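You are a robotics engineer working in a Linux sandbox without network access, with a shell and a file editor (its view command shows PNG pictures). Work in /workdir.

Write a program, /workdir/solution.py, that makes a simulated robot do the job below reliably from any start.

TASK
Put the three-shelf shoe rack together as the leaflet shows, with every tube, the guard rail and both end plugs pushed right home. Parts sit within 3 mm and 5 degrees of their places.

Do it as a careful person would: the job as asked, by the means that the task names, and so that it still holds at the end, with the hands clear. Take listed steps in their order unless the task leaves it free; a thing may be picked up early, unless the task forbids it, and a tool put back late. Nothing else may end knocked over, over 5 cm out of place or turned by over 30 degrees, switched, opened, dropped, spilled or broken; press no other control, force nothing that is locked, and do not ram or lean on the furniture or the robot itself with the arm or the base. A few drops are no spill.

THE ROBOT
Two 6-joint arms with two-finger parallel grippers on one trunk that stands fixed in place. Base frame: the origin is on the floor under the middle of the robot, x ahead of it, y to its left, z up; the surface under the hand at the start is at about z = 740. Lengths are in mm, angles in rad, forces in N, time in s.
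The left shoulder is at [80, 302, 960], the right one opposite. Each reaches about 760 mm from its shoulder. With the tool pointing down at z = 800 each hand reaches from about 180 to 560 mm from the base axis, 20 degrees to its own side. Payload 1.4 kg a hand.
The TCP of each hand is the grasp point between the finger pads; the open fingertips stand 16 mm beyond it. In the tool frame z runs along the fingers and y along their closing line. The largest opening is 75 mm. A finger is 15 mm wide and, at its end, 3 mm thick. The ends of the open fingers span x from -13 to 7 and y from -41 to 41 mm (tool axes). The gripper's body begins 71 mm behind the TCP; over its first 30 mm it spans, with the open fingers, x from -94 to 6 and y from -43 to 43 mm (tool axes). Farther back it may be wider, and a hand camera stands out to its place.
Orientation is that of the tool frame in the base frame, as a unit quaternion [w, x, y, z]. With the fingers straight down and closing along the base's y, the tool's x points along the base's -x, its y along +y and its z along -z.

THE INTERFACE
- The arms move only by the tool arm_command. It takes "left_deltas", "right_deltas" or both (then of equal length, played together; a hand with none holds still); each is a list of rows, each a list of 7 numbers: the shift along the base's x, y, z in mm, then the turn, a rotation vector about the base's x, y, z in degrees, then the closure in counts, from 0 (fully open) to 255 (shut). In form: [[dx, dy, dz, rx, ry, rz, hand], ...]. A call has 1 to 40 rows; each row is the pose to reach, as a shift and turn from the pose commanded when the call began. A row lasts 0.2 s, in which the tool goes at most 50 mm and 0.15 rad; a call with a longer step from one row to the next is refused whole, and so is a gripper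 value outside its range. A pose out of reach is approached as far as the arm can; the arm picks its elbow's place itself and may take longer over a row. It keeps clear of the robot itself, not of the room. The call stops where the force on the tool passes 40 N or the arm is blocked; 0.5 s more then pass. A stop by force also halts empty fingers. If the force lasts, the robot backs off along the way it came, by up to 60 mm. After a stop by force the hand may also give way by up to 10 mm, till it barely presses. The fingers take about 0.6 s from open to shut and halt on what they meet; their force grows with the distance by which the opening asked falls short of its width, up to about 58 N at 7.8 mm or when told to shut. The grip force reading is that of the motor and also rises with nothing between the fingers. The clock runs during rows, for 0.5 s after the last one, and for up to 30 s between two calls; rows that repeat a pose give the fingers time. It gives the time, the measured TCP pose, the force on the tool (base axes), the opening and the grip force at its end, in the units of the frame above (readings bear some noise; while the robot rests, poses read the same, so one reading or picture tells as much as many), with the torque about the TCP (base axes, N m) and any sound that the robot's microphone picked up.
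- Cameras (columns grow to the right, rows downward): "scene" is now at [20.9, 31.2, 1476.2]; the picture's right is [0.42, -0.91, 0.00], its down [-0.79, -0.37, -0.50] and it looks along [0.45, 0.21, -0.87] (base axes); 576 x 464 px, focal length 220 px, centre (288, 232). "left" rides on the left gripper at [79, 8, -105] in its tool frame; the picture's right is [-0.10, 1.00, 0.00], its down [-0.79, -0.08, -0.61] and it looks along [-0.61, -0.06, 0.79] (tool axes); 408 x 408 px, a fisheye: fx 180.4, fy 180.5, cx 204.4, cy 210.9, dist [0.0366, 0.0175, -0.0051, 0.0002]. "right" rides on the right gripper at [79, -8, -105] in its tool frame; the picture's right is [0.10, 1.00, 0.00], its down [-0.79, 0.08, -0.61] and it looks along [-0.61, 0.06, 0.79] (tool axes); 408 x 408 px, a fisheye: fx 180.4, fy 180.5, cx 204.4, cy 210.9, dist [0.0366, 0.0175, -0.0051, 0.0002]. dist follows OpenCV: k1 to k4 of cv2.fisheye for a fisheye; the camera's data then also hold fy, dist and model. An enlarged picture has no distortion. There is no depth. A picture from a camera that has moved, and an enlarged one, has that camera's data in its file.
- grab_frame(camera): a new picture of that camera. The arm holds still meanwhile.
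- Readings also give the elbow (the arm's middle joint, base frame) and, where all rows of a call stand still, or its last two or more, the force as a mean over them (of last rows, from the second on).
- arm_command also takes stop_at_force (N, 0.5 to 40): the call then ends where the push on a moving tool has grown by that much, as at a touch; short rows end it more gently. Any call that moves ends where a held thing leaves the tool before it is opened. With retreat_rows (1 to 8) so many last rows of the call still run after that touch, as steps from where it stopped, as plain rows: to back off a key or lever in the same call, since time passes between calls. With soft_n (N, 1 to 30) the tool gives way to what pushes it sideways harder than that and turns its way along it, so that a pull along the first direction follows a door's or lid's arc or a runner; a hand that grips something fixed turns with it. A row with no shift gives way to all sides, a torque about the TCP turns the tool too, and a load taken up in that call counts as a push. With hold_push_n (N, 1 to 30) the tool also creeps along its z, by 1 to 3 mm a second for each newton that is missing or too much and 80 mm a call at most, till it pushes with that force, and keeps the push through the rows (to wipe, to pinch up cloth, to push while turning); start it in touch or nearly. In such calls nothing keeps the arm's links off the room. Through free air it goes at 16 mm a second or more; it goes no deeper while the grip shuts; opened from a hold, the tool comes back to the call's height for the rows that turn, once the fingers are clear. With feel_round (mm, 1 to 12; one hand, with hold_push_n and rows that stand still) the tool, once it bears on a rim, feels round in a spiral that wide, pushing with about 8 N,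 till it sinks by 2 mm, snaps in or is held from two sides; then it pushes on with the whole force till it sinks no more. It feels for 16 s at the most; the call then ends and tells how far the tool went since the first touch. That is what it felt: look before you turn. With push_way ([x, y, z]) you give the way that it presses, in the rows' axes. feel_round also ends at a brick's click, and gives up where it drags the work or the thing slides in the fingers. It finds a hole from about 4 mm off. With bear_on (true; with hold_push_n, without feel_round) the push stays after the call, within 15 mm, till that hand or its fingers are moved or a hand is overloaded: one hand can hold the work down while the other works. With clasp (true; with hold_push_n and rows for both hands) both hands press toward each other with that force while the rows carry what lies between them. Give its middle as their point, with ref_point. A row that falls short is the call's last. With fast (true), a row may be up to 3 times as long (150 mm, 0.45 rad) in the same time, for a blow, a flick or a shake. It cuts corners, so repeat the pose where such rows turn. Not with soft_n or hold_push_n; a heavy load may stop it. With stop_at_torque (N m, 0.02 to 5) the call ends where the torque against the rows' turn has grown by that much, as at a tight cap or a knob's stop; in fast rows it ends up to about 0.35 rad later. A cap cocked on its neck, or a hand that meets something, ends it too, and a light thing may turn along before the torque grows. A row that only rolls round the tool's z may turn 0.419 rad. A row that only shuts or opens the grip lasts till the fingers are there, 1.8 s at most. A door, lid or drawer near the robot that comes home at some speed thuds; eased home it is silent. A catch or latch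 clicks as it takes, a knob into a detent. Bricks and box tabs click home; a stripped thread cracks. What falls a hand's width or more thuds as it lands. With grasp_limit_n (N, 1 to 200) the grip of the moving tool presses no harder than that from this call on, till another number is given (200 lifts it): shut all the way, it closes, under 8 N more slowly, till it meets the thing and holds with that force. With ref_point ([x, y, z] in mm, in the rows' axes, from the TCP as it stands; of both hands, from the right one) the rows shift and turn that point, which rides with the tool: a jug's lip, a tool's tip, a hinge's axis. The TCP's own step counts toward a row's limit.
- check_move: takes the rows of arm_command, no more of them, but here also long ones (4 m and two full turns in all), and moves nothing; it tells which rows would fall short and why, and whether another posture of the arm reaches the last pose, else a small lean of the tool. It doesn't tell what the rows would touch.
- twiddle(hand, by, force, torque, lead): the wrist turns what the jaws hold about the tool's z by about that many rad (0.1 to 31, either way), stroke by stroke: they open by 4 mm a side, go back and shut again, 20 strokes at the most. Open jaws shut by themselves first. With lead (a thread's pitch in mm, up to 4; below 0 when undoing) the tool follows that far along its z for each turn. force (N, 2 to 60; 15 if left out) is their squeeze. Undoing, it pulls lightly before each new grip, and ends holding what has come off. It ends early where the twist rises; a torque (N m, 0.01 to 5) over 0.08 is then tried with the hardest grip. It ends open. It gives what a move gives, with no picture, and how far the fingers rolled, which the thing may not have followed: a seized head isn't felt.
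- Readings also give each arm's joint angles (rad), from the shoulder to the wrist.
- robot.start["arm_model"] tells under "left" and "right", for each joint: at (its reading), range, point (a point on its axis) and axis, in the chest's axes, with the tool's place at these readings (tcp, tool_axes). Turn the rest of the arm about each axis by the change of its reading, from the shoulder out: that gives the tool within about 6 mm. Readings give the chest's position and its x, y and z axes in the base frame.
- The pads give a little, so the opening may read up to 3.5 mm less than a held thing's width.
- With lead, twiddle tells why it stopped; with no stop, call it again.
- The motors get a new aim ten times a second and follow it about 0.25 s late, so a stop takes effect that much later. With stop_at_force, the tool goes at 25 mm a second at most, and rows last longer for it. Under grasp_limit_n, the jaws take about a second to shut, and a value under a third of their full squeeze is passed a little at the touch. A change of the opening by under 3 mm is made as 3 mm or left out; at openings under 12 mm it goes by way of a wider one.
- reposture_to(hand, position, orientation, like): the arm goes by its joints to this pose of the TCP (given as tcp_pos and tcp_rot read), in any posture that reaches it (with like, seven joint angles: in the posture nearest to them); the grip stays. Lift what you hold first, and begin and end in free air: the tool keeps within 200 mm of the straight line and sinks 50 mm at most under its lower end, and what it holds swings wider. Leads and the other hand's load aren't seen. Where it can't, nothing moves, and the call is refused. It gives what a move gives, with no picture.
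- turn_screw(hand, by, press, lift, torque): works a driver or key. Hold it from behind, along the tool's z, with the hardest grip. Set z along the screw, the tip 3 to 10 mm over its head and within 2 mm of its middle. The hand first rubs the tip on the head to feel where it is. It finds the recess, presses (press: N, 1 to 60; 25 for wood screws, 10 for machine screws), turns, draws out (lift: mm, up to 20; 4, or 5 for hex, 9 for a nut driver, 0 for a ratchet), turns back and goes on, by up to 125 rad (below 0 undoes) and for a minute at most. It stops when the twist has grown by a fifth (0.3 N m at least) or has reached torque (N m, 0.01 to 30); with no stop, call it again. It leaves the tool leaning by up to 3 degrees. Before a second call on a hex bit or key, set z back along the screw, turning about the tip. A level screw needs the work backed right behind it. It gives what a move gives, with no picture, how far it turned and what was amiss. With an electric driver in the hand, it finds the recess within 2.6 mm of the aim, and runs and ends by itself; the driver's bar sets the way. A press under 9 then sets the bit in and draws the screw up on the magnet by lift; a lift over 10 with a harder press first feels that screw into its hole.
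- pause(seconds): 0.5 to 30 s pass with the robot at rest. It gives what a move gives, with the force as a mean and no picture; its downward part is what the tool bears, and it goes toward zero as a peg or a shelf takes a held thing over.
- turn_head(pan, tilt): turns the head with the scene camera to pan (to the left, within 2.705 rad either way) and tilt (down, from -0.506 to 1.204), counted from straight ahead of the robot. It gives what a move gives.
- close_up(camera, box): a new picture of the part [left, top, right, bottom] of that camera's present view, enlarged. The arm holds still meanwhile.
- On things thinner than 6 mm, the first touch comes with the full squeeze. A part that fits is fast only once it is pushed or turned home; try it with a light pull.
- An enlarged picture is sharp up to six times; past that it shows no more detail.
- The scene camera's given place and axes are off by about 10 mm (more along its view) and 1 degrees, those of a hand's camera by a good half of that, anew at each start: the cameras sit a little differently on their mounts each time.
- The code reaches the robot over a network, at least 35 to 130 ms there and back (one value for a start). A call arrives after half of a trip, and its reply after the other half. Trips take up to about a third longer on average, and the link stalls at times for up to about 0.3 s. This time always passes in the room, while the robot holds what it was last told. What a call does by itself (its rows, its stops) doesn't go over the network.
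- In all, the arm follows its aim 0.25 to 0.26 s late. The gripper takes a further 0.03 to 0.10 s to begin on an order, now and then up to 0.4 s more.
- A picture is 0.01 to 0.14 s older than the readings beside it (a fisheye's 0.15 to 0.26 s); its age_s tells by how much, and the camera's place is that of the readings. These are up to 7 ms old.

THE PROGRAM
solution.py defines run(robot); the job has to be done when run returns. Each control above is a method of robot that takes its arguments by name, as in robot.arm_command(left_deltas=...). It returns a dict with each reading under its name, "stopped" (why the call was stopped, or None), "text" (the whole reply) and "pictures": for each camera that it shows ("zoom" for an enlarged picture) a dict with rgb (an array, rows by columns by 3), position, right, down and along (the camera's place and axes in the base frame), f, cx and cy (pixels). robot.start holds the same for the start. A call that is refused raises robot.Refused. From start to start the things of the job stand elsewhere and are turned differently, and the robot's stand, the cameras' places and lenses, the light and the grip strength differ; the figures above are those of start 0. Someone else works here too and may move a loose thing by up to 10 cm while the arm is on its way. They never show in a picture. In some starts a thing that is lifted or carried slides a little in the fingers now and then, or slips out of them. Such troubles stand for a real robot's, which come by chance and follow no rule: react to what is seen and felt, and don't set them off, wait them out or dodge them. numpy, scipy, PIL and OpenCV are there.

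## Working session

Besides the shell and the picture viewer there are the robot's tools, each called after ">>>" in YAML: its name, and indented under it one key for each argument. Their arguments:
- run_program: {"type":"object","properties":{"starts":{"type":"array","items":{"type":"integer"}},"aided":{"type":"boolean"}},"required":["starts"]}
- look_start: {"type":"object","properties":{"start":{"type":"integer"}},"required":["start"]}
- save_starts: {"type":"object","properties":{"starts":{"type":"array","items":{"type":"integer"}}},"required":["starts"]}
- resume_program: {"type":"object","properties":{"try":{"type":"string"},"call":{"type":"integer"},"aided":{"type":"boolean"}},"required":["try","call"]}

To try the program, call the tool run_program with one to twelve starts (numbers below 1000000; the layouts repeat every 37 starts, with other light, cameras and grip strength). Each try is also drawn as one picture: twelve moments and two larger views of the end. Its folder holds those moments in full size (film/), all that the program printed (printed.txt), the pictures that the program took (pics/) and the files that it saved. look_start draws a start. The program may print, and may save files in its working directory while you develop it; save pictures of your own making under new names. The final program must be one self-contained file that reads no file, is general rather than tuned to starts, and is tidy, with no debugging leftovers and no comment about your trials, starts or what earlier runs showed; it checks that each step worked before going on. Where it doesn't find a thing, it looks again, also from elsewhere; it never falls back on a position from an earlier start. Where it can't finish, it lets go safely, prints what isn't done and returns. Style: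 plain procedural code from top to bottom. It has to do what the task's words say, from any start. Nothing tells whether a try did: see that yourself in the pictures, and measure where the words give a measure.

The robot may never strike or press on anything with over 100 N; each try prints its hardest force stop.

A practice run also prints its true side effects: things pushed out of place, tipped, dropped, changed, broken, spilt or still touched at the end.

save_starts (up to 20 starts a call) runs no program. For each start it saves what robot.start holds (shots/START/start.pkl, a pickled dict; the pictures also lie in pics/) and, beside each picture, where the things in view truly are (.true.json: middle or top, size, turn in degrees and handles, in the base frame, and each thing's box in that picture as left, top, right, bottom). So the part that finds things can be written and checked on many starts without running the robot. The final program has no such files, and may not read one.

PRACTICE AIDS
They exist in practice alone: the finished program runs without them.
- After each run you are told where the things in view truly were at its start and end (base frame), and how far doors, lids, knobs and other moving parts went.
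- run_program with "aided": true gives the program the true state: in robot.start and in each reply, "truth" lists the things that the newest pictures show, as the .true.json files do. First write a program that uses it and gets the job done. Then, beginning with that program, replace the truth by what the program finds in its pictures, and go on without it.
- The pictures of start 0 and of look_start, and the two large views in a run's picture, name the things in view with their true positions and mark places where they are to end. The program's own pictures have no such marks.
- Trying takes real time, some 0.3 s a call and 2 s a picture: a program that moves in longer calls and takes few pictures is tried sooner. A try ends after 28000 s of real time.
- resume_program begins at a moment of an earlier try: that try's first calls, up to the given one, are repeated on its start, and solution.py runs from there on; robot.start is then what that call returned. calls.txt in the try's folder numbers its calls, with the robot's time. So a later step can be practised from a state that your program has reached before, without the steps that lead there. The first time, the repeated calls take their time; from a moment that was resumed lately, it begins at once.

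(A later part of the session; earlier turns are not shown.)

```bash
cd /workdir && ls && wc -l src/* && cat build.py e5.py
```

```text
build.py
cal1.py
cal2.py
cal3.py
cal4.py
cal5.py
cal6.py
e1.py
e2.py
e3.py
e4.py
e5.py
kin.py
lib0.py
mont.py
off.py
pics
runs
shots
solution.py
src
start0
tmp
vis.py
  307 src/core.py
   49 src/dev.py
  266 src/see.py
  120 src/shelves.py
   47 src/steps.py
  789 total
import sys,os
parts=['core','see','shelves','parts','steps']
txt=''.join(open(f'/workdir/src/{p}.py').read() for p in parts if os.path.exists(f'/workdir/src/{p}.py'))
txt=txt.replace('def run(robot)','def job(robot)')+open('/workdir/src/dev.py').read()
txt+=open(sys.argv[1]).read() if len(sys.argv)>1 else '\ndef main(robot): job(robot)\n'
open('/workdir/solution.py','w').write(txt)
compile(txt,'solution.py','exec')
def main(robot):
    get_ready(robot)
    dump('ready')
    import os; note(os.getcwd(), os.path.exists('/workdir/build.py'))
    for o in (60,45,30,15,0,75): note(o, fingers('left',o))
```

```bash
cd /workdir && cat src/core.py
```

```text
import cv2
import numpy as np
from scipy.optimize import least_squares
from scipy.spatial.transform import Rotation

# Lengths are in mm. Poses are 4x4 matrices in the table frame, which is the
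# base frame as the scene camera sees it, levelled on the shelves.
JOINTS = [0, 1, 3, 4, 5, 6]
UP = np.array([0.0, 0.0, 1.0])
FULL_OPEN = 75.0

S = {}


class Failed(Exception):
    """A step cannot be finished."""


# ---------------------------------------------------------------- geometry

def turn(v):
    return cv2.Rodrigues(np.array(v, float))[0]


def turn_vector(R):
    return Rotation.from_matrix(R).as_rotvec()


def rigid(R=np.eye(3), p=(0, 0, 0)):
    T = np.eye(4)
    T[:3, :3], T[:3, 3] = R, p
    return T


def shift(x=0.0, y=0.0, z=0.0):
    return rigid(p=(x, y, z))


def flat(x, y, z, yaw):
    return rigid(turn([0, 0, yaw]), (x, y, z))


def inv(T):
    return rigid(T[:3, :3].T, -T[:3, :3].T @ T[:3, 3])


def put(T, P):
    return np.asarray(P, float) @ T[:3, :3].T + T[:3, 3]


def nudge(x):
    return rigid(turn(x[3:6]), x[:3])


def twist(T):
    return np.r_[T[:3, 3], turn_vector(T[:3, :3])]


def about(point, v):
    R = turn(v)
    return rigid(R, point - R @ point)


def unit(v):
    return np.asarray(v, float) / np.linalg.norm(v)


def yaw_of(T):
    return np.arctan2(T[1, 0], T[0, 0])


def tool(p, yaw, pitch, roll=0.0):
    """Tool pose with the fingers heading `yaw`, dipping by `pitch` (degrees)."""
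    a, b = np.radians([yaw, pitch])
    z = np.array([np.cos(b) * np.cos(a), np.cos(b) * np.sin(a), -np.sin(b)])
    y = np.array([-np.sin(a), np.cos(a), 0.0])
    return rigid(np.c_[np.cross(y, z), y, z] @ turn([0, 0, np.radians(roll)]), p)


def blend(A, B, s):
    R = turn(s * turn_vector(B[:3, :3] @ A[:3, :3].T)) @ A[:3, :3]
    return rigid(R, A[:3, 3] + s * (B[:3, 3] - A[:3, 3]))


def gap_between(A, B):
    return np.r_[B[:3, 3] - A[:3, 3], turn_vector(B[:3, :3] @ A[:3, :3].T)]


# ---------------------------------------------------------------- the arms
# Each arm carries an error model that is learned from its camera's pictures:
# joint offsets, sag, play, a passing joint error, its foot and its camera mount.

OFFSET, SAG, PLAY, PASSING, FOOT, MOUNT = (slice(6 * k, 6 * k + 6) for k in range(6))
PASSING_SIZE = np.radians([0.05, 0.06, 0.08, 0.12, 0.12, 0.12])


def start_arm(hand):
    model = S['robot'].start['arm_model'][hand]
    size = np.r_[np.radians([1, 1, 1.5, 2, 2, 2, 0, 0.04, 0.08, 0.4, 0.4, 0.4, 0.08, 0, 0, 0, 0.06, 0.03]),
                 PASSING_SIZE, 12, 12, 6, np.radians([0.5, 0.5, 1]), 6, 6, 6, np.radians([0.5, 0.5, 0.5])]
    arm = dict(axis=np.array([unit(model['axis'][k]) for k in JOINTS]),
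               point=np.array(model['point'])[JOINTS] + S['robot'].start['chest position'],
               at=np.array(model['at'])[JOINTS], range=np.array(model['range'])[JOINTS],
               tcp=rigid(Rotation.from_matrix(np.array(model['tool_axes']).T).as_matrix(),
                         np.add(model['tcp'], S['robot'].start['chest position'])),
               x=np.zeros(36), cov=np.diag(size ** 2), way=np.zeros(6), closure=0, q=None)
    arm['x'][PLAY] = np.radians([-0.07, 0, 0, 0, -0.05, -0.02])
    S[hand] = arm
    read_arm(hand, S['robot'].start)
    arm['command'] = chain(hand, arm['q'])[0]
    arm['mount'] = inv(arm['command']) @ camera_pose(S['robot'].start['pictures'][hand])


def chain(hand, q):
    """Nominal tool pose, and every joint's axis and a point on it."""
    arm, T, axes, points = S[hand], np.eye(4), [], []
    for axis, point, angle in zip(arm['axis'], arm['point'], q - arm['at']):
        axes.append(T[:3, :3] @ axis)
        points.append(put(T, point))
        T = T @ about(point, axis * angle)
    return T @ arm['tcp'], np.array(axes), np.array(points)


def jacobian(T, axes, points):
    return np.c_[np.cross(axes, T[:3, 3] - points), axes].T


def own_weight(T, axes, points):
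    """Rough torque of gravity on every joint (N m)."""
    centres = np.vstack([points[0], (points[1:4] + points[2:5]) / 2, points[5], put(T, [-40, 0, -90])])
    weights = 9.8e-3 * np.array([0, 1.4, 1.0, 0.45, 0.4, 0.6])
    return np.array([axes[j] @ np.cross(weights[j:] @ (centres[j:] - points[j]), -UP) for j in range(6)])


def true_chain(hand, q):
    arm = S[hand]
    x = arm['x']
    load = own_weight(*chain(hand, q)) - [0, 7, 5.5, 1, 0, 0]
    T, axes, points = chain(hand, q + x[OFFSET] + x[SAG] * load + x[PLAY] * arm['way'] + x[PASSING])
    foot = shift(*x[FOOT][:3]) @ about(arm['point'][0], x[FOOT][3:])
    return foot @ T, axes @ foot[:3, :3].T, put(foot, points), load


def read_arm(hand, reply):
    arm = S[hand]
    q = np.array(reply[hand + '_joint angles'])[JOINTS]
    T, axes, points = chain(hand, q)
    J = jacobian(T, axes, points)[:3]
    q = q + J.T @ np.linalg.solve(J @ J.T + 400 ** 2 * np.eye(3), reply[hand + '_tcp_pos'] - T[:3, 3])
    if arm['q'] is not None:
        step = q - arm['q']
        step *= np.abs(step) > 0.0008
        arm['way'] = np.clip(arm['way'] + step / 0.0015, -1, 1)
        keep = np.ones(36)
        keep[PASSING] = np.exp(-np.abs(step).max() / 0.25)
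        arm['x'] *= keep
        arm['cov'] *= np.outer(keep, keep)
        arm['cov'][PASSING, PASSING] += np.diag((1 - keep[PASSING] ** 2 + 0.01) * PASSING_SIZE ** 2)
    arm.update(q=q, gap=reply[hand + '_finger_gap'], force=np.array(reply[hand + '_contact_force']))


def where(hand):
    """Best guess of the tool's true pose."""
    return true_chain(hand, S[hand]['q'])[0]


def camera_of(hand):
    return where(hand) @ S[hand]['mount'] @ nudge(S[hand]['x'][MOUNT])


def camera_slopes(hand):
    """How the camera's pose, in its own axes, follows the arm's error model."""
    arm, C = S[hand], camera_of(hand)
    _, axes, points, load = true_chain(hand, arm['q'])
    own = np.kron(np.eye(2), C[:3, :3].T)
    J = own @ jacobian(C, axes, points)
    foot = own @ np.c_[np.eye(6)[:, :3], jacobian(C, np.eye(3), arm['point'][[0, 0, 0]])]
    return np.c_[J, J * load, J * arm['way'], J, foot, np.eye(6)]


def learn_arm(hand, seen, spread):
    """Kalman update of the error model from a camera pose that was measured."""
    arm, H = S[hand], camera_slopes(hand)
    K = arm['cov'] @ H.T @ np.linalg.inv(H @ arm['cov'] @ H.T + spread)
    arm['x'] = arm['x'] + K @ twist(inv(camera_of(hand)) @ seen)
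    arm['cov'] = arm['cov'] - K @ H @ arm['cov']
    arm['cov'] = (arm['cov'] + arm['cov'].T) / 2


def bearing(hand, p):
    """Direction of a point from the arm's foot (degrees)."""
    d = np.asarray(p)[:2] - S[hand]['point'][0][:2]
    return np.degrees(np.arctan2(d[1], d[0]))


def joints_for(hand, target, q=None):
    """Joint readings that bring the true tool to `target`, or None."""
    arm = S[hand]
    if q is None:
        q = np.array([np.radians(bearing(hand, target[:3, 3])) * arm['axis'][0][2], 0.2, 1.7, 0.4, 1.57, 0.0])
    weight = np.array([1, 1, 1, 200, 200, 200])
    for _ in range(60):
        T, axes, points, _ = true_chain(hand, q)
        error = gap_between(T, target) * weight
        if np.linalg.norm(error) < 0.05:
            return q
        J = jacobian(T, axes, points) * weight[:, None]
        step = np.linalg.solve(J.T @ J + 30 * np.eye(6), J.T @ error)
        step /= max(1, np.abs(step).max() / 0.3)
        q = np.clip(q + step, arm['range'][:, 0] + [0, 0, 0.3, 0.02, 0.02, 0.02], arm['range'][:, 1] - 0.02)
    return None


def as_read(hand, target):
    q = joints_for(hand, target, S[hand]['q'])
    if q is None:
        q = joints_for(hand, target)
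    if q is None:
        raise Failed(f'the {hand} hand cannot reach {np.round(target[:3, 3])}')
    return chain(hand, q)[0], q


def call(name, **arguments):
    reply = getattr(S['robot'], name)(**arguments)
    record(name, arguments, reply)  # DEV
    if 'left_tcp_pos' in reply:
        for hand in ('left', 'right'):
            read_arm(hand, reply)
    return reply


def play(hand, poses, **options):
    """Send the arm through poses, given as it reads them. Returns the last reply."""
    arm = S[hand]
    for first in range(0, len(poses), 40):
        part = poses[first:first + 40]
        steps = [gap_between(arm['command'], T) for T in part]
        rows = [[*map(float, s[:3]), *map(float, np.degrees(s[3:])), arm['closure']] for s in steps]
        reply = call('arm_command', **{hand + '_deltas': rows}, **options)
        arm['command'] = part[-1]
        if reply['stopped'] or 'out of reach' in reply['text']:
            arm['command'] = chain(hand, arm['q'])[0]
            reply['stopped'] = reply['stopped'] or 'out of reach'
            break
    return reply


def paced(path, pace):
    """Rows along path(0..1) of at most `pace` mm, eased at both ends."""
    s = np.linspace(0, 1, 21)
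    poses = [path(v) for v in s]
    steps = np.array([gap_between(A, B) for A, B in zip(poses, poses[1:])])
    cost = np.maximum(np.linalg.norm(steps[:, :3], axis=1) / pace, np.linalg.norm(steps[:, 3:], axis=1) / (pace / 320))
    done = np.r_[0, np.cumsum(cost + 1e-9)]
    count = int(np.ceil(done[-1]))
    share = np.minimum(np.minimum(np.arange(1, count + 3), np.arange(count + 2, 0, -1)) / 3, 1)
    if count < 3:
        share = np.ones(2 * count - 1)
    share = np.cumsum(np.r_[share, share[-1:]] if count >= 3 else share)
    return [path(v) for v in np.interp(share / share[-1] * done[-1], done, s)]


def line(hand, target, pace=25.0, rest=1, **options):
    """Straight move of the true tool to `target`."""
    start, end = S[hand]['command'], as_read(hand, target)[0]
    return play(hand, paced(lambda s: blend(start, end, s), pace) + [end] * rest, **options)


def swing(hand, target, pace=35.0):
    """Move by the joints, for long ways through free air."""
    first, last = S[hand]['q'], as_read(hand, target)[1]
    lag = gap_between(chain(hand, first)[0], S[hand]['command'])

    def path(s):
        T = chain(hand, first + s * (last - first))[0]
        return rigid(turn((1 - s) * lag[3:]) @ T[:3, :3], T[:3, 3] + (1 - s) * lag[:3])
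    return play(hand, paced(path, pace) + [path(1)])


def step(hand, move, pace=12.0, rest=1, **options):
    """Add a small motion of the table frame to the command."""
    now = where(hand)
    start = S[hand]['command']
    read = chain(hand, S[hand]['q'])[0]
    change = gap_between(read, read @ inv(now) @ move @ now)
    end = rigid(turn(change[3:]) @ start[:3, :3], start[:3, 3] + change[:3])
    return play(hand, paced(lambda s: blend(start, end, s), pace) + [end] * rest, **options)


def settle(hand, target, point=(0, 0, 0), within=(0.6, 1.5), tries=6):
    """Work against friction till `point` of the tool is where `target` has it."""
    for _ in range(tries):
        now = where(hand)
        error = put(target, point) - put(now, point)
        lean = gap_between(now, target)[3:]
        if np.linalg.norm(error[:2]) < within[0] and abs(error[2]) < within[1] and np.linalg.norm(lean) < 0.012:
            break
        lean *= 0.7 * (np.linalg.norm(lean) > 0.006)
        step(hand, shift(*(0.85 * error)) @ about(put(now, point), lean))
    return put(target, point) - put(where(hand), point)


def fingers(hand, opening, rows=3, **options):
    S[hand]['closure'] = int(round(255 * (1 - opening / FULL_OPEN)))
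    play(hand, [S[hand]['command']] * rows, **options)
    return S[hand]['gap']
```

```bash
cd /workdir && cat src/see.py src/shelves.py src/steps.py src/dev.py
```

```text
# ---------------------------------------------------------------- cameras

def camera_pose(picture):
    axes = np.c_[picture['right'], picture['down'], picture['along']]
    return rigid(Rotation.from_matrix(axes).as_matrix(), picture['position'])


def eye(name):
    """Camera-from-table transform, as well as it is known now."""
    return inv(S['scene'] if name == 'scene' else camera_of(name))


def pixels(picture, v):
    """Where points in the camera's frame show in a picture."""
    v = np.asarray(v, float)
    if picture.get('model') == 'fisheye':
        r = np.hypot(v[..., 0], v[..., 1]) + 1e-9
        angle = np.arctan2(r, v[..., 2])
        scale = angle * np.polyval([*picture['dist'][::-1], 1], np.minimum(angle, 1.6) ** 2) / r
    else:
        scale = 1 / np.maximum(v[..., 2], 1e-3)
    return np.stack([picture['f'] * scale * v[..., 0] + picture['cx'],
                     picture.get('fy', picture['f']) * scale * v[..., 1] + picture['cy']], -1)


def rays(picture, u):
    x = (u[..., 0] - picture['cx']) / picture['f']
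    y = (u[..., 1] - picture['cy']) / picture.get('fy', picture['f'])
    r = np.hypot(x, y) + 1e-9
    if picture.get('model') == 'fisheye':
        t = np.linspace(0, 1.6, 400)
        angle = np.interp(r, t * np.polyval([*picture['dist'][::-1], 1], t ** 2), t)
    else:
        angle = np.arctan(r)
    return np.stack([x / r * np.sin(angle), y / r * np.sin(angle), np.cos(angle)], -1)


def on_plane(picture, T, u):
    """Where pixels meet the xy plane of T (camera-from-plane), in T's coordinates."""
    X = inv(T)
    d = rays(picture, u) @ X[:3, :3].T
    t = -X[2, 3] / np.where(np.abs(d[..., 2]) < 1e-9, 1e-9, d[..., 2])
    return X[:3, 3] + d * np.where(t > 0, t, 1e6)[..., None]


def sample(picture, v):
    """Colours at a 2-D array of points in the camera's frame, and which are in view."""
    u = np.clip(pixels(picture, v) - 0.5, -1e4, 1e4).astype(np.float32)
    height, width = picture['rgb'].shape[:2]
    inside = (u[..., 0] > 1) & (u[..., 0] < width - 2) & (u[..., 1] > 1) & (u[..., 1] < height - 2)
    colours = cv2.remap(picture['rgb'].astype(np.float32), u[..., 0], u[..., 1], cv2.INTER_CUBIC,
                        borderMode=cv2.BORDER_REPLICATE)
    return colours.clip(0, 255), inside


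def grid(x0, x1, y0, y1, spacing, z=0.0):
    x, y = np.meshgrid(np.arange(x0, x1 + 1e-6, spacing), np.arange(y0, y1 + 1e-6, spacing))
    return np.stack([x, y, np.full_like(x, z)], -1)


def whole_view(name):
    return call('grab_frame', camera=name)['pictures'][name]


def close_view(name, points, margin=8.0):
    """Enlarged picture round some points of the table frame, or None if they are out of view."""
    lens = S['lenses'][name]
    height, width = lens['rgb'].shape[:2]
    v = put(eye(name), np.reshape(points, (-1, 3)))
    v = v[v[:, 2] > 0.5 * np.linalg.norm(v, axis=1)]
    u = pixels(lens, v)
    u = u[(u > 0).all(1) & (u < [width, height]).all(1)]
    if not len(u):
        return None
    pad = margin * lens['f'] / v[:, 2].min()
    middle, half = (u.min(0) + u.max(0)) / 2, np.maximum(np.ptp(u, axis=0) / 2 + pad, 14)
    low, high = np.maximum(middle - half, 0), np.minimum(middle + half, [width, height])
    picture = call('close_up', camera=name, box=[int(round(b)) for b in (*low, *high)])['pictures']['zoom']
    picture['eye'] = name
    return picture


def peak(score):
    """Sub-pixel place of the best score, and that score; -1 if it lies on the border."""
    j, i = np.unravel_index(np.argmax(score), score.shape)
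    if not (0 < j < score.shape[0] - 1 and 0 < i < score.shape[1] - 1):
        return np.array([i, j], float), -1.0
    w = score[j - 1:j + 2, i - 1:i + 2].astype(float)
    slope = np.array([w[1, 2] - w[1, 0], w[2, 1] - w[0, 1]]) / 2
    mixed = (w[2, 2] + w[0, 0] - w[0, 2] - w[2, 0]) / 4
    bend = np.array([[w[1, 2] + w[1, 0] - 2 * w[1, 1], mixed], [mixed, w[2, 1] + w[0, 1] - 2 * w[1, 1]]])
    return np.array([i, j]) + np.clip(-np.linalg.solve(bend - 1e-9 * np.eye(2), slope), -1, 1), score[j, i]


def ring_scores(picture, T, centre, reach, radius, wall, spacing, outer=0.6):
    """How well a rim round a dark bore fits at every place near `centre` in the xy plane of T."""
    k = int(round(reach / spacing))
    n = k + int((radius + wall) / spacing) + 2
    colours, inside = sample(picture, put(T, grid(-n, n, -n, n, 1) * spacing + centre))
    light = np.log(colours.mean(2) + 15)

    def at(r, angle):
        M = np.float32([[1, 0, n - k + r * np.cos(angle) / spacing], [0, 1, n - k + r * np.sin(angle) / spacing]])
        return cv2.warpAffine(light, M, (2 * k + 1, 2 * k + 1), flags=cv2.INTER_LINEAR | cv2.WARP_INVERSE_MAP)
    score = 0
    for angle in np.arange(24) * np.pi / 12:
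        rim = at(radius, angle)
        score = score + np.tanh((rim - at(radius - wall, angle)) / 0.25)
        score = score + outer * np.tanh((rim - at(radius + wall, angle)) / 0.25)
    return score / 24 / (1 + outer) * inside[n - k:n + k + 1, n - k:n + k + 1]


def find_ring(picture, T, centre, reach, radius=6.8, wall=1.9, outer=0.6):
    centre = np.array(centre, float)
    for reach, spacing in ((reach, 0.5), (1.5, 0.25)):
        u, score = peak(ring_scores(picture, T, centre, reach, radius, wall, spacing, outer))
        centre[:2] += (u - round(reach / spacing)) * spacing
        if score < 0:
            break
    return centre, score


# ---------------------------------------------------------------- prints

def learn_print(pictures, T, half_x, half_y, spacing=0.6):
    """Flat copy of a printed face (table-from-face T), from pictures that show it."""
    total, weight = 0, 1e-6
    for picture in pictures:
        colours, inside = sample(picture, put(eye(picture['eye']) @ T, grid(-half_x, half_x, -half_y, half_y, spacing)))
        share = np.minimum(cv2.distanceTransform(inside.astype(np.uint8), cv2.DIST_L2, 3), 40)[..., None]
        total, weight = total + colours * share, weight + share
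    return dict(rgb=(total / weight).astype(np.float32), half=np.array([half_x, half_y]), spacing=spacing)


def detail(image, size):
    image = np.sqrt(image.astype(np.float32).clip(0))
    return cv2.GaussianBlur(image, (0, 0), 0.8) - cv2.GaussianBlur(image, (0, 0), size)


def match_print(picture, T, copy, reach, half=11, shrink=1):
    """Points of a print (camera-from-face T) and the pixels where they are truly seen."""
    height, width = np.array(picture['rgb'].shape[:2]) // shrink
    image = cv2.resize(picture['rgb'][:height * shrink, :width * shrink], (width, height), interpolation=cv2.INTER_AREA)
    fine = (grid(0, 2 * width - 1, 0, 2 * height - 1, 1)[..., :2] + 0.5) * shrink / 2
    place = on_plane(picture, T, fine)[..., :2]
    inside = (np.abs(place) < copy['half']).all(2)
    nothing = np.zeros((0, 3)), np.zeros((0, 2))
    if inside.sum() < 2000:
        return nothing
    place = ((place + copy['half']) / copy['spacing']).clip(-1e4, 1e4).astype(np.float32)
    footprint = np.median(np.minimum(*[np.linalg.norm(np.gradient(place, axis=a), axis=2)[inside] for a in (0, 1)]))
    source = cv2.GaussianBlur(copy['rgb'], (0, 0), max(0.3, 0.5 * footprint))
    model = cv2.remap(source, place[..., 0], place[..., 1], cv2.INTER_LINEAR, borderMode=cv2.BORDER_REPLICATE)
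    model = detail(cv2.resize(model, (width, height), interpolation=cv2.INTER_AREA), 0.6 * half)
    image = cv2.copyMakeBorder(detail(image, 0.6 * half), reach, reach, reach, reach, cv2.BORDER_CONSTANT)
    usable = cv2.erode(inside[::2, ::2].astype(np.uint8), np.ones((2 * half + 1,) * 2, np.uint8), borderValue=0)
    stride = max(2 * half // 3, int(np.sqrt(usable.sum() / 120)))
    expected, seen = [], []
    for j, i in np.argwhere(usable[::stride, ::stride]) * stride:
        patch = model[j - half:j + half + 1, i - half:i + half + 1]
        weak, strong = np.linalg.eigvalsh(np.cov(np.diff(patch, axis=1)[1:].ravel(), np.diff(patch, axis=0)[:, 1:].ravel()))
        if weak < max(0.004, 0.06 * strong):
            continue
        window = image[j - half:j + half + 1 + 2 * reach, i - half:i + half + 1 + 2 * reach]
        u, score = peak(cv2.matchTemplate(window, patch, cv2.TM_CCOEFF_NORMED))
        if score > 0.62:
            expected.append([i, j])
            seen.append(u - reach + [i, j])
    if not seen:
        return nothing
    return on_plane(picture, T, (np.array(expected) + 0.5) * shrink), (np.array(seen) + 0.5) * shrink


def agreeing(picture, T, points, seen, within):
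    """The matches that are displaced alike, so that stray ones are left out."""
    if len(points) < 4:
        return points[:0], seen[:0]
    moved = seen - pixels(picture, put(T, points))
    apart = np.linalg.norm(seen[:, None] - seen, axis=2)
    alike = np.linalg.norm(moved[:, None] - moved, axis=2) < within + 0.07 * apart
    keep = alike[alike.sum(1).argmax()]
    return points[keep], seen[keep]


def fit(misses, prior, tolerance):
    """Small pose change that brings the misses (pixels) to zero, its information, and the misses left."""
    weight = np.linalg.cholesky(np.linalg.inv(prior)).T
    x = np.zeros(6)
    scales = np.array([0.1, 0.1, 0.1, 3e-4, 3e-4, 3e-4])
    for wide in (8, 4, 2, 1, 1, 1):
        r = misses(x)
        J = np.array([misses(x + d) - r for d in np.diag(scales)]).T / scales
        w = 1 / (tolerance ** 2 + (r / wide) ** 2)
        information = J.T @ (J * w[:, None])
        x = x - np.linalg.solve(information + weight.T @ weight, J.T @ (w * r) + weight.T @ weight @ x)
    return x, information, misses(x)


def spread(mm, degrees):
    return np.diag(np.r_[np.broadcast_to(mm, 3), np.radians(np.broadcast_to(degrees, 3))] ** 2)


def face_points(T, copy):
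    return put(T, grid(-copy['half'][0], copy['half'][0], -copy['half'][1], copy['half'][1], 15).reshape(-1, 3))


def track_print(pictures, T, copy, prior, rough=False):
    """Pose of a printed face near T, and the number of patches that bear it out."""
    count = 0
    for reach, shrink, tolerance in ((14, 3, 2.0), (6, 2, 1.0), (3, 1, 0.35))[0 if rough else 1:]:
        found = []
        for picture in pictures:
            C = eye(picture['eye'])
            points, seen = match_print(picture, C @ T, copy, reach, 11 if shrink == 1 else 8, shrink)
            found.append((picture, C, *agreeing(picture, C @ T, points, seen, 2.5 * shrink)))
        if sum(len(f[2]) for f in found) < 6:
            count = 0
            continue
        x, _, left = fit(lambda x: np.concatenate([(pixels(p, put(C @ T @ nudge(x), points)) - seen).ravel()
                                                   for p, C, points, seen in found]), prior, tolerance)
        T = T @ nudge(x)
        count = int((np.linalg.norm(left.reshape(-1, 2), axis=1) < 2 * tolerance).sum())
    return T, count


def locate_hand(hand, faces, rough=False):
    """Find the hand's camera against shelf prints at known places and teach that to the arm."""
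    copy, C = S['print'], eye(hand)
    H = camera_slopes(hand)
    prior = 4 * H @ S[hand]['cov'] @ H.T + spread(1.0, 0.15)
    start = C

    def improve(pairs, reach, shrink, tolerance):
        found = []
        for picture, T in pairs:
            points, seen = match_print(picture, C @ T, copy, reach, 11 if reach < 5 else 8, shrink)
            points, seen = agreeing(picture, C @ T, points, seen, 2.5 * shrink)
            found.append((picture, put(T, points), seen))
        if sum(len(f[1]) for f in found) < 8:
            return C, None, 0
        x, information, left = fit(lambda x: np.concatenate([(pixels(p, put(inv(nudge(x)) @ start, points)) - seen).ravel()
                                                             for p, points, seen in found]), prior, tolerance)
        good = int((np.linalg.norm(left.reshape(-1, 2), axis=1) < 2 * tolerance).sum())
        return inv(nudge(x)) @ start, information, good

    if rough:
        picture = whole_view(hand)
        for reach, tolerance in ((24, 2.0), (6, 0.7)):
            C, _, good = improve([(picture, T) for T in faces], reach, 1, tolerance)
    pairs = []
    for T in faces:
        points = face_points(T, copy)
        v = put(C, points)
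        points = points[v[:, 2] > 0.58 * np.linalg.norm(v, axis=1)]
        if len(points) > 40 and len(pairs) < 2:
            pairs.append((close_view(hand, points, 0), T))
    pairs = [pair for pair in pairs if pair[0] is not None]
    C, _, good = improve(pairs, 7, 2, 1.0)
    C, information, good = improve(pairs, 3, 1, 0.35)
    note('locate', hand, len(pairs), good, twist(start @ inv(C)) * [1, 1, 1, 57.3, 57.3, 57.3])  # DEV
    if good < 15:
        return False
    learn_arm(hand, inv(C), np.linalg.inv(information * 12 / good + np.linalg.inv(spread(30, 5))) + spread(0.1, 0.015))
    return True


# ---------------------------------------------------------------- the shelves
# A shelf's frame lies in the plane of its socket rims, with x along its length.

RIM_Z = 778.0
HALF_LENGTH, HALF_WIDTH = 211.4, 114.1
SOCKETS = np.array([[a * HALF_LENGTH, b * HALF_WIDTH, 0.0] for a in (-1, 1) for b in (-1, 1)])
PRINT_FACE = shift(z=-5.1)
PRINT_HALF = (180.0, 95.0)


def table_map(picture, z, spacing):
    """The table as seen from above at height z; rows run along y, columns along x."""
    points = grid(60, 1000, -450, 1050, spacing, z)
    return sample(picture, put(eye('scene'), points))[0], points


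def clear_shelf_guess(picture):
    """Rough pose of the shelf whose blue print shows best as a whole."""
    colours, points = table_map(picture, RIM_Z - 5, 3.0)
    r, g, b = np.moveaxis(colours + 5, 2, 0)
    printed = ((b > 1.45 * r) | (r > 1.9 * g) | (g > 2.2 * b)) & (colours.max(2) > 50)
    printed = cv2.morphologyEx(printed.astype(np.uint8), cv2.MORPH_CLOSE, np.ones((9, 9), np.uint8))
    guesses = []
    for outline in cv2.findContours(printed, cv2.RETR_EXTERNAL, cv2.CHAIN_APPROX_SIMPLE)[0]:
        (i, j), sides, angle = cv2.minAreaRect(outline)
        yaw = np.radians(angle + 90 * (sides[1] > sides[0]))
        miss = np.abs(3.0 * np.sort(sides) - [206, 370]).sum()
        guesses.append((miss, flat(*(points[0, 0, :2] + 3.0 * np.array([i, j])), RIM_Z, (yaw + np.pi / 2) % np.pi - np.pi / 2)))
    return [T for miss, T in sorted(guesses, key=lambda guess: guess[0]) if miss < 70]


def shelf_by_sockets(T):
    """Exact pose of a shelf from its four socket rims, and the pictures used."""
    C, found, pictures = eye('scene'), [], []
    for end in (SOCKETS[:2], SOCKETS[2:]):
        picture = close_view('scene', put(T, np.r_[end, end * [-0.1, 1, 1]]), 25)
        pictures.append(picture)
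        for socket in end:
            centre, score = find_ring(picture, C @ T, socket, 24)
            if score < 0.68:
                return None, pictures
            found.append((picture, socket, pixels(picture, put(C @ T, centre))))
    x, _, left = fit(lambda x: np.concatenate([pixels(p, put(C @ T @ nudge(x), socket)) - seen for p, socket, seen in found]),
                     spread(30, 3), 0.3)
    return (T @ nudge(x) if np.abs(left).max() < 1.0 else None), pictures


def search_print(picture, z, near=None, reach=160.0):
    """Rough poses of flat shelves at rim height z, best first, from a scene picture."""
    spacing = 4.0
    colours, points = table_map(picture, z - 5, spacing / 2)
    image = detail(cv2.resize(colours, None, fx=0.5, fy=0.5, interpolation=cv2.INTER_AREA), 8)
    copy = S['print']
    small = cv2.GaussianBlur(copy['rgb'], (0, 0), 3)
    found = []
    for yaw in np.radians(np.arange(0, 360, 5)):
        if near is not None and np.cos(yaw - yaw_of(near)) < 0.6:
            continue
        local = put(inv(flat(0, 0, 0, yaw)), grid(-204, 204, -204, 204, spacing))[..., :2]
        mask = (np.abs(local) < copy['half'] - 4).all(2).astype(np.float32)
        u = ((local + copy['half']) / copy['spacing']).astype(np.float32)
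        model = detail(cv2.remap(small, u[..., 0], u[..., 1], cv2.INTER_LINEAR, borderMode=cv2.BORDER_REFLECT), 8) * mask[..., None]
        energy = cv2.matchTemplate((image ** 2).sum(2), mask, cv2.TM_CCORR).clip(0)
        size = (model ** 2).sum()
        score = cv2.matchTemplate(image, model, cv2.TM_CCORR) / np.sqrt(size * (energy + 0.1 * size))
        for _ in range(3):
            j, i = np.unravel_index(score.argmax(), score.shape)
            centre = points[0, 0, :2] + 205 + spacing * np.array([i, j])
            if near is None or np.linalg.norm(centre - near[:2, 3]) < reach:
                found.append((score[j, i], flat(*centre, z, yaw)))
            score[max(j - 40, 0):j + 40, max(i - 40, 0):i + 40] = -1
    best = []
    for score, T in sorted(found, key=lambda f: -f[0]):
        if score > 0.3 and all(np.linalg.norm(T[:2, 3] - B[:2, 3]) > 200 for B in best):
            note('search', round(score, 2), T[:2, 3], np.degrees(yaw_of(T)))  # DEV
            best.append(T)
    return best


def see_shelf(T, prior, rough=False):
    """Pose of a shelf near T from the scene camera, or None."""
    picture = close_view('scene', face_points(T @ PRINT_FACE, S['print']), 20 if rough else 5)
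    if picture is None:
        return None
    face, count = track_print([picture], T @ PRINT_FACE, S['print'], prior, rough)
    note('see_shelf', count, twist(face @ inv(PRINT_FACE)) * [1, 1, 1, 57.3, 57.3, 57.3])  # DEV
    return face @ inv(PRINT_FACE) if count >= 14 else None


def levelled(T):
    return flat(*T[:2, 3], T[2, 3], yaw_of(T))


def survey_shelves():
    """Learn the print from a shelf in clear view, find all three, and level the table frame on them."""
    picture = whole_view('scene')
    for guess in clear_shelf_guess(picture):
        first, pictures = shelf_by_sockets(guess)
        if first is not None:
            break
    else:
        return None
    S['print'] = learn_print(pictures, first @ PRINT_FACE, *PRINT_HALF)
    shelves = [see_shelf(T, spread(25, 3), True) for T in search_print(picture, first[2, 3])[:3]]
    if len(shelves) < 3 or any(T is None for T in shelves):
        return None
    corners = np.vstack([put(T, SOCKETS * 0.7) for T in shelves])
    normal = np.linalg.svd(corners - corners.mean(0))[2][2]
    level = about(S['scene'][:3, 3], np.cross(normal * np.sign(normal[2]), UP))
    level = shift(z=RIM_Z - put(level, corners)[:, 2].mean()) @ level
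    S['scene'] = level @ S['scene']
    note('level', put(level, corners)[:, 2] - RIM_Z)  # DEV
    return sorted((see_shelf_on(levelled(level @ T), RIM_Z) for T in shelves), key=lambda T: T[1, 3])


def see_shelf_on(T, z, rough=False):
    """Pose of a shelf that is known to lie level with its rims at height z."""
    return see_shelf(flat(*T[:2, 3], z, yaw_of(T)), spread([20, 20, 0.01], [0.001, 0.001, 4]), rough)


# ---------------------------------------------------------------- getting ready

def radial(hand, heading, radius, z, pitch, yaw=0.0, roll=0.0):
    """Tool pose given round the arm's foot."""
    a = np.radians(heading)
    p = np.r_[S[hand]['point'][0][:2] + radius * np.array([np.cos(a), np.sin(a)]), z]
    return tool(p, heading + yaw, pitch, roll)


def park(hand):
    swing(hand, radial(hand, 75 if hand == 'left' else -25, 270, 1060, 55))


def get_ready(robot):
    S['robot'] = robot
    S['lenses'] = robot.start['pictures']
    for hand in ('left', 'right'):
        start_arm(hand)
    for hand in ('right', 'left'):
        now = where(hand)
        line(hand, tool(np.r_[now[:2, 3], max(now[2, 3], 1010) + 30], 0, 70))
        park(hand)
    call('turn_head', pan=0.42, tilt=0.9)
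    S['scene'] = camera_pose(whole_view('scene'))
    S['shelves'] = survey_shelves()
    right, middle, left = [T @ PRINT_FACE for T in S['shelves']]
    note('shelves', [np.r_[T[:2, 3], np.degrees(yaw_of(T))] for T in S['shelves']])  # DEV
    ahead = middle[0, 3] - 595
    for k, (heading, radius, z, pitch, yaw, roll, faces) in enumerate([
            (50, 380, 1030, 70, 0, 0, [left, middle]), (35, 520, 1020, 45, 25, -25, [left, middle]),
            (20, 400, 1050, 70, -40, 25, [middle, left]), (0, 520, 1010, 35, 0, 0, [middle, left]),
            (-10, 330, 1030, 60, 35, 30, [middle, left]), (-25, 520, 1000, 50, -30, -30, [right, middle]),
            (-45, 380, 1020, 72, 25, 0, [right, middle]), (-10, 400, 1060, 45, 0, -45, [middle, right])]):
        swing('left', radial('left', heading, radius + 0.4 * ahead, z, pitch, yaw, roll))
        locate_hand('left', faces, rough=k < 4)
    park('left')
    for k, (heading, radius, z, pitch, yaw, roll, faces) in enumerate([
            (25, 380, 1030, 70, 0, 0, [right, middle]), (35, 520, 1030, 45, 25, -25, [middle, right]),
            (45, 400, 1040, 70, -40, 25, [right, middle]), (15, 450, 1010, 45, 40, 30, [right, middle]),
            (30, 300, 1000, 50, 0, -35, [right, middle])]):
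        swing('right', radial('right', heading, radius + 0.4 * ahead, z, pitch, yaw, roll))
        locate_hand('right', faces, rough=k < 4)
    park('right')
    for hand in ('left', 'right'):  # DEV
        x, sd = S[hand]['x'], np.sqrt(np.diag(S[hand]['cov']))  # DEV
        note(hand, 'off', np.degrees(x[OFFSET]), 'mount', x[MOUNT][:3], sd[MOUNT][:3], np.degrees(x[MOUNT][3:]), np.degrees(sd[MOUNT][3:]), 'foot', x[FOOT][:3], np.degrees(x[FOOT][3:]))  # DEV

# ---------------------------------------------------------------- DEV
import pickle, time, traceback, copy as _copy
np.set_printoptions(precision=2, suppress=True, linewidth=200)
DEV = dict(n=0, log=[], t=0.0, trace=[], truth={})
PLAIN = ('t', '_tcp_pos', '_tcp_rot', '_contact_force', '_torque', '_finger_gap', '_grip_force', '_joint angles', '_elbow', 'chest position', 'chest axes', 'head pan, tilt', 'truth')
def note(*a):
    DEV['trace'].append(f"[{DEV['n']} {DEV['t']:.0f}s] " + ' '.join(f'{v:.2f}' if isinstance(v, (float, np.floating)) else str(v) for v in a))
def record(name, arguments, reply):
    DEV['n'] += 1; DEV['t'] = reply.get('t', DEV['t']); DEV['reply'] = reply
    e = dict(n=DEV['n'], name=name, args={k: v for k, v in arguments.items() if 'deltas' not in k})
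    if reply.get('pictures'):
        p = list(reply['pictures'].values())[0]
        e['pic'] = {k: v for k, v in p.items() if k != 'rgb'}; e['pic']['eye'] = arguments.get('camera')
        try: e['C'] = eye(arguments['camera']); e['tool'] = {h: where(h) for h in ('left', 'right')}
        except Exception: pass
    if reply.get('truth'):
        e['truth'] = reply['truth']; DEV['truth'] = reply['truth']
    if 'left_tcp_pos' in reply:
        e['r'] = {k: v for k, v in reply.items() if k not in ('pictures', 'text', 'truth')}
        ex = [l for l in reply['text'].split('\n') if l.split(':')[0].replace('left', '').replace('right', '') not in PLAIN and 'joints allow' not in l and 'mean force' not in l]
        if ex or reply['stopped']: note('  !', name, reply['stopped'], ex)
    DEV['log'].append(e)
def state(tag, h='left'):
    r = DEV['reply']
    note(tag, h, where(h)[:3, 3], 'lag', chain(h, S[h]['q'])[0][:3, 3] - S[h]['command'][:3, 3], 'F', S[h]['force'], 'T', r.get(h + '_torque'), 'gap', S[h]['gap'])
def truth(name, near=None):
    T = DEV['truth']; T = T['things'] if isinstance(T, dict) else T
    T = [t for t in T if name in t['name']]
    if near is not None: T = sorted(T, key=lambda t: np.linalg.norm(np.subtract(t['centre'][:len(near)], near)))[:1]
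    return T
def tr(name, near):
    for t in truth(name, near): note('   TRUE', t['name'], t['centre'], 'yaw', t['yaw'], 'tilt', t['tilt'], t['foot_top_z'])
def dump(tag='state'):
    pickle.dump(({k: v for k, v in S.items() if k != 'robot'}, DEV['n']), open(tag + '.pkl', 'wb'))
def restore(robot, path):
    s, n = pickle.load(open(path, 'rb')); S.update(s); S['robot'] = robot; DEV['n'] = n
    if 'pictures' not in robot.start or 'arm_model' not in robot.start or len(robot.start['pictures']) < 3:
        robot.start['pictures'] = S['lenses']
def finish():
    open('trace.txt', 'w').write('\n'.join(DEV['trace']) + '\n'); pickle.dump(DEV['log'], open('log.pkl', 'wb'))
    try: dump('end')
    except Exception: pass
def run(robot):
    DEV['truth'] = robot.start.get('truth') or {}
    try: main(robot)
    except Exception:
        note(traceback.format_exc()); print(traceback.format_exc()[-600:])
    finally: finish()
```

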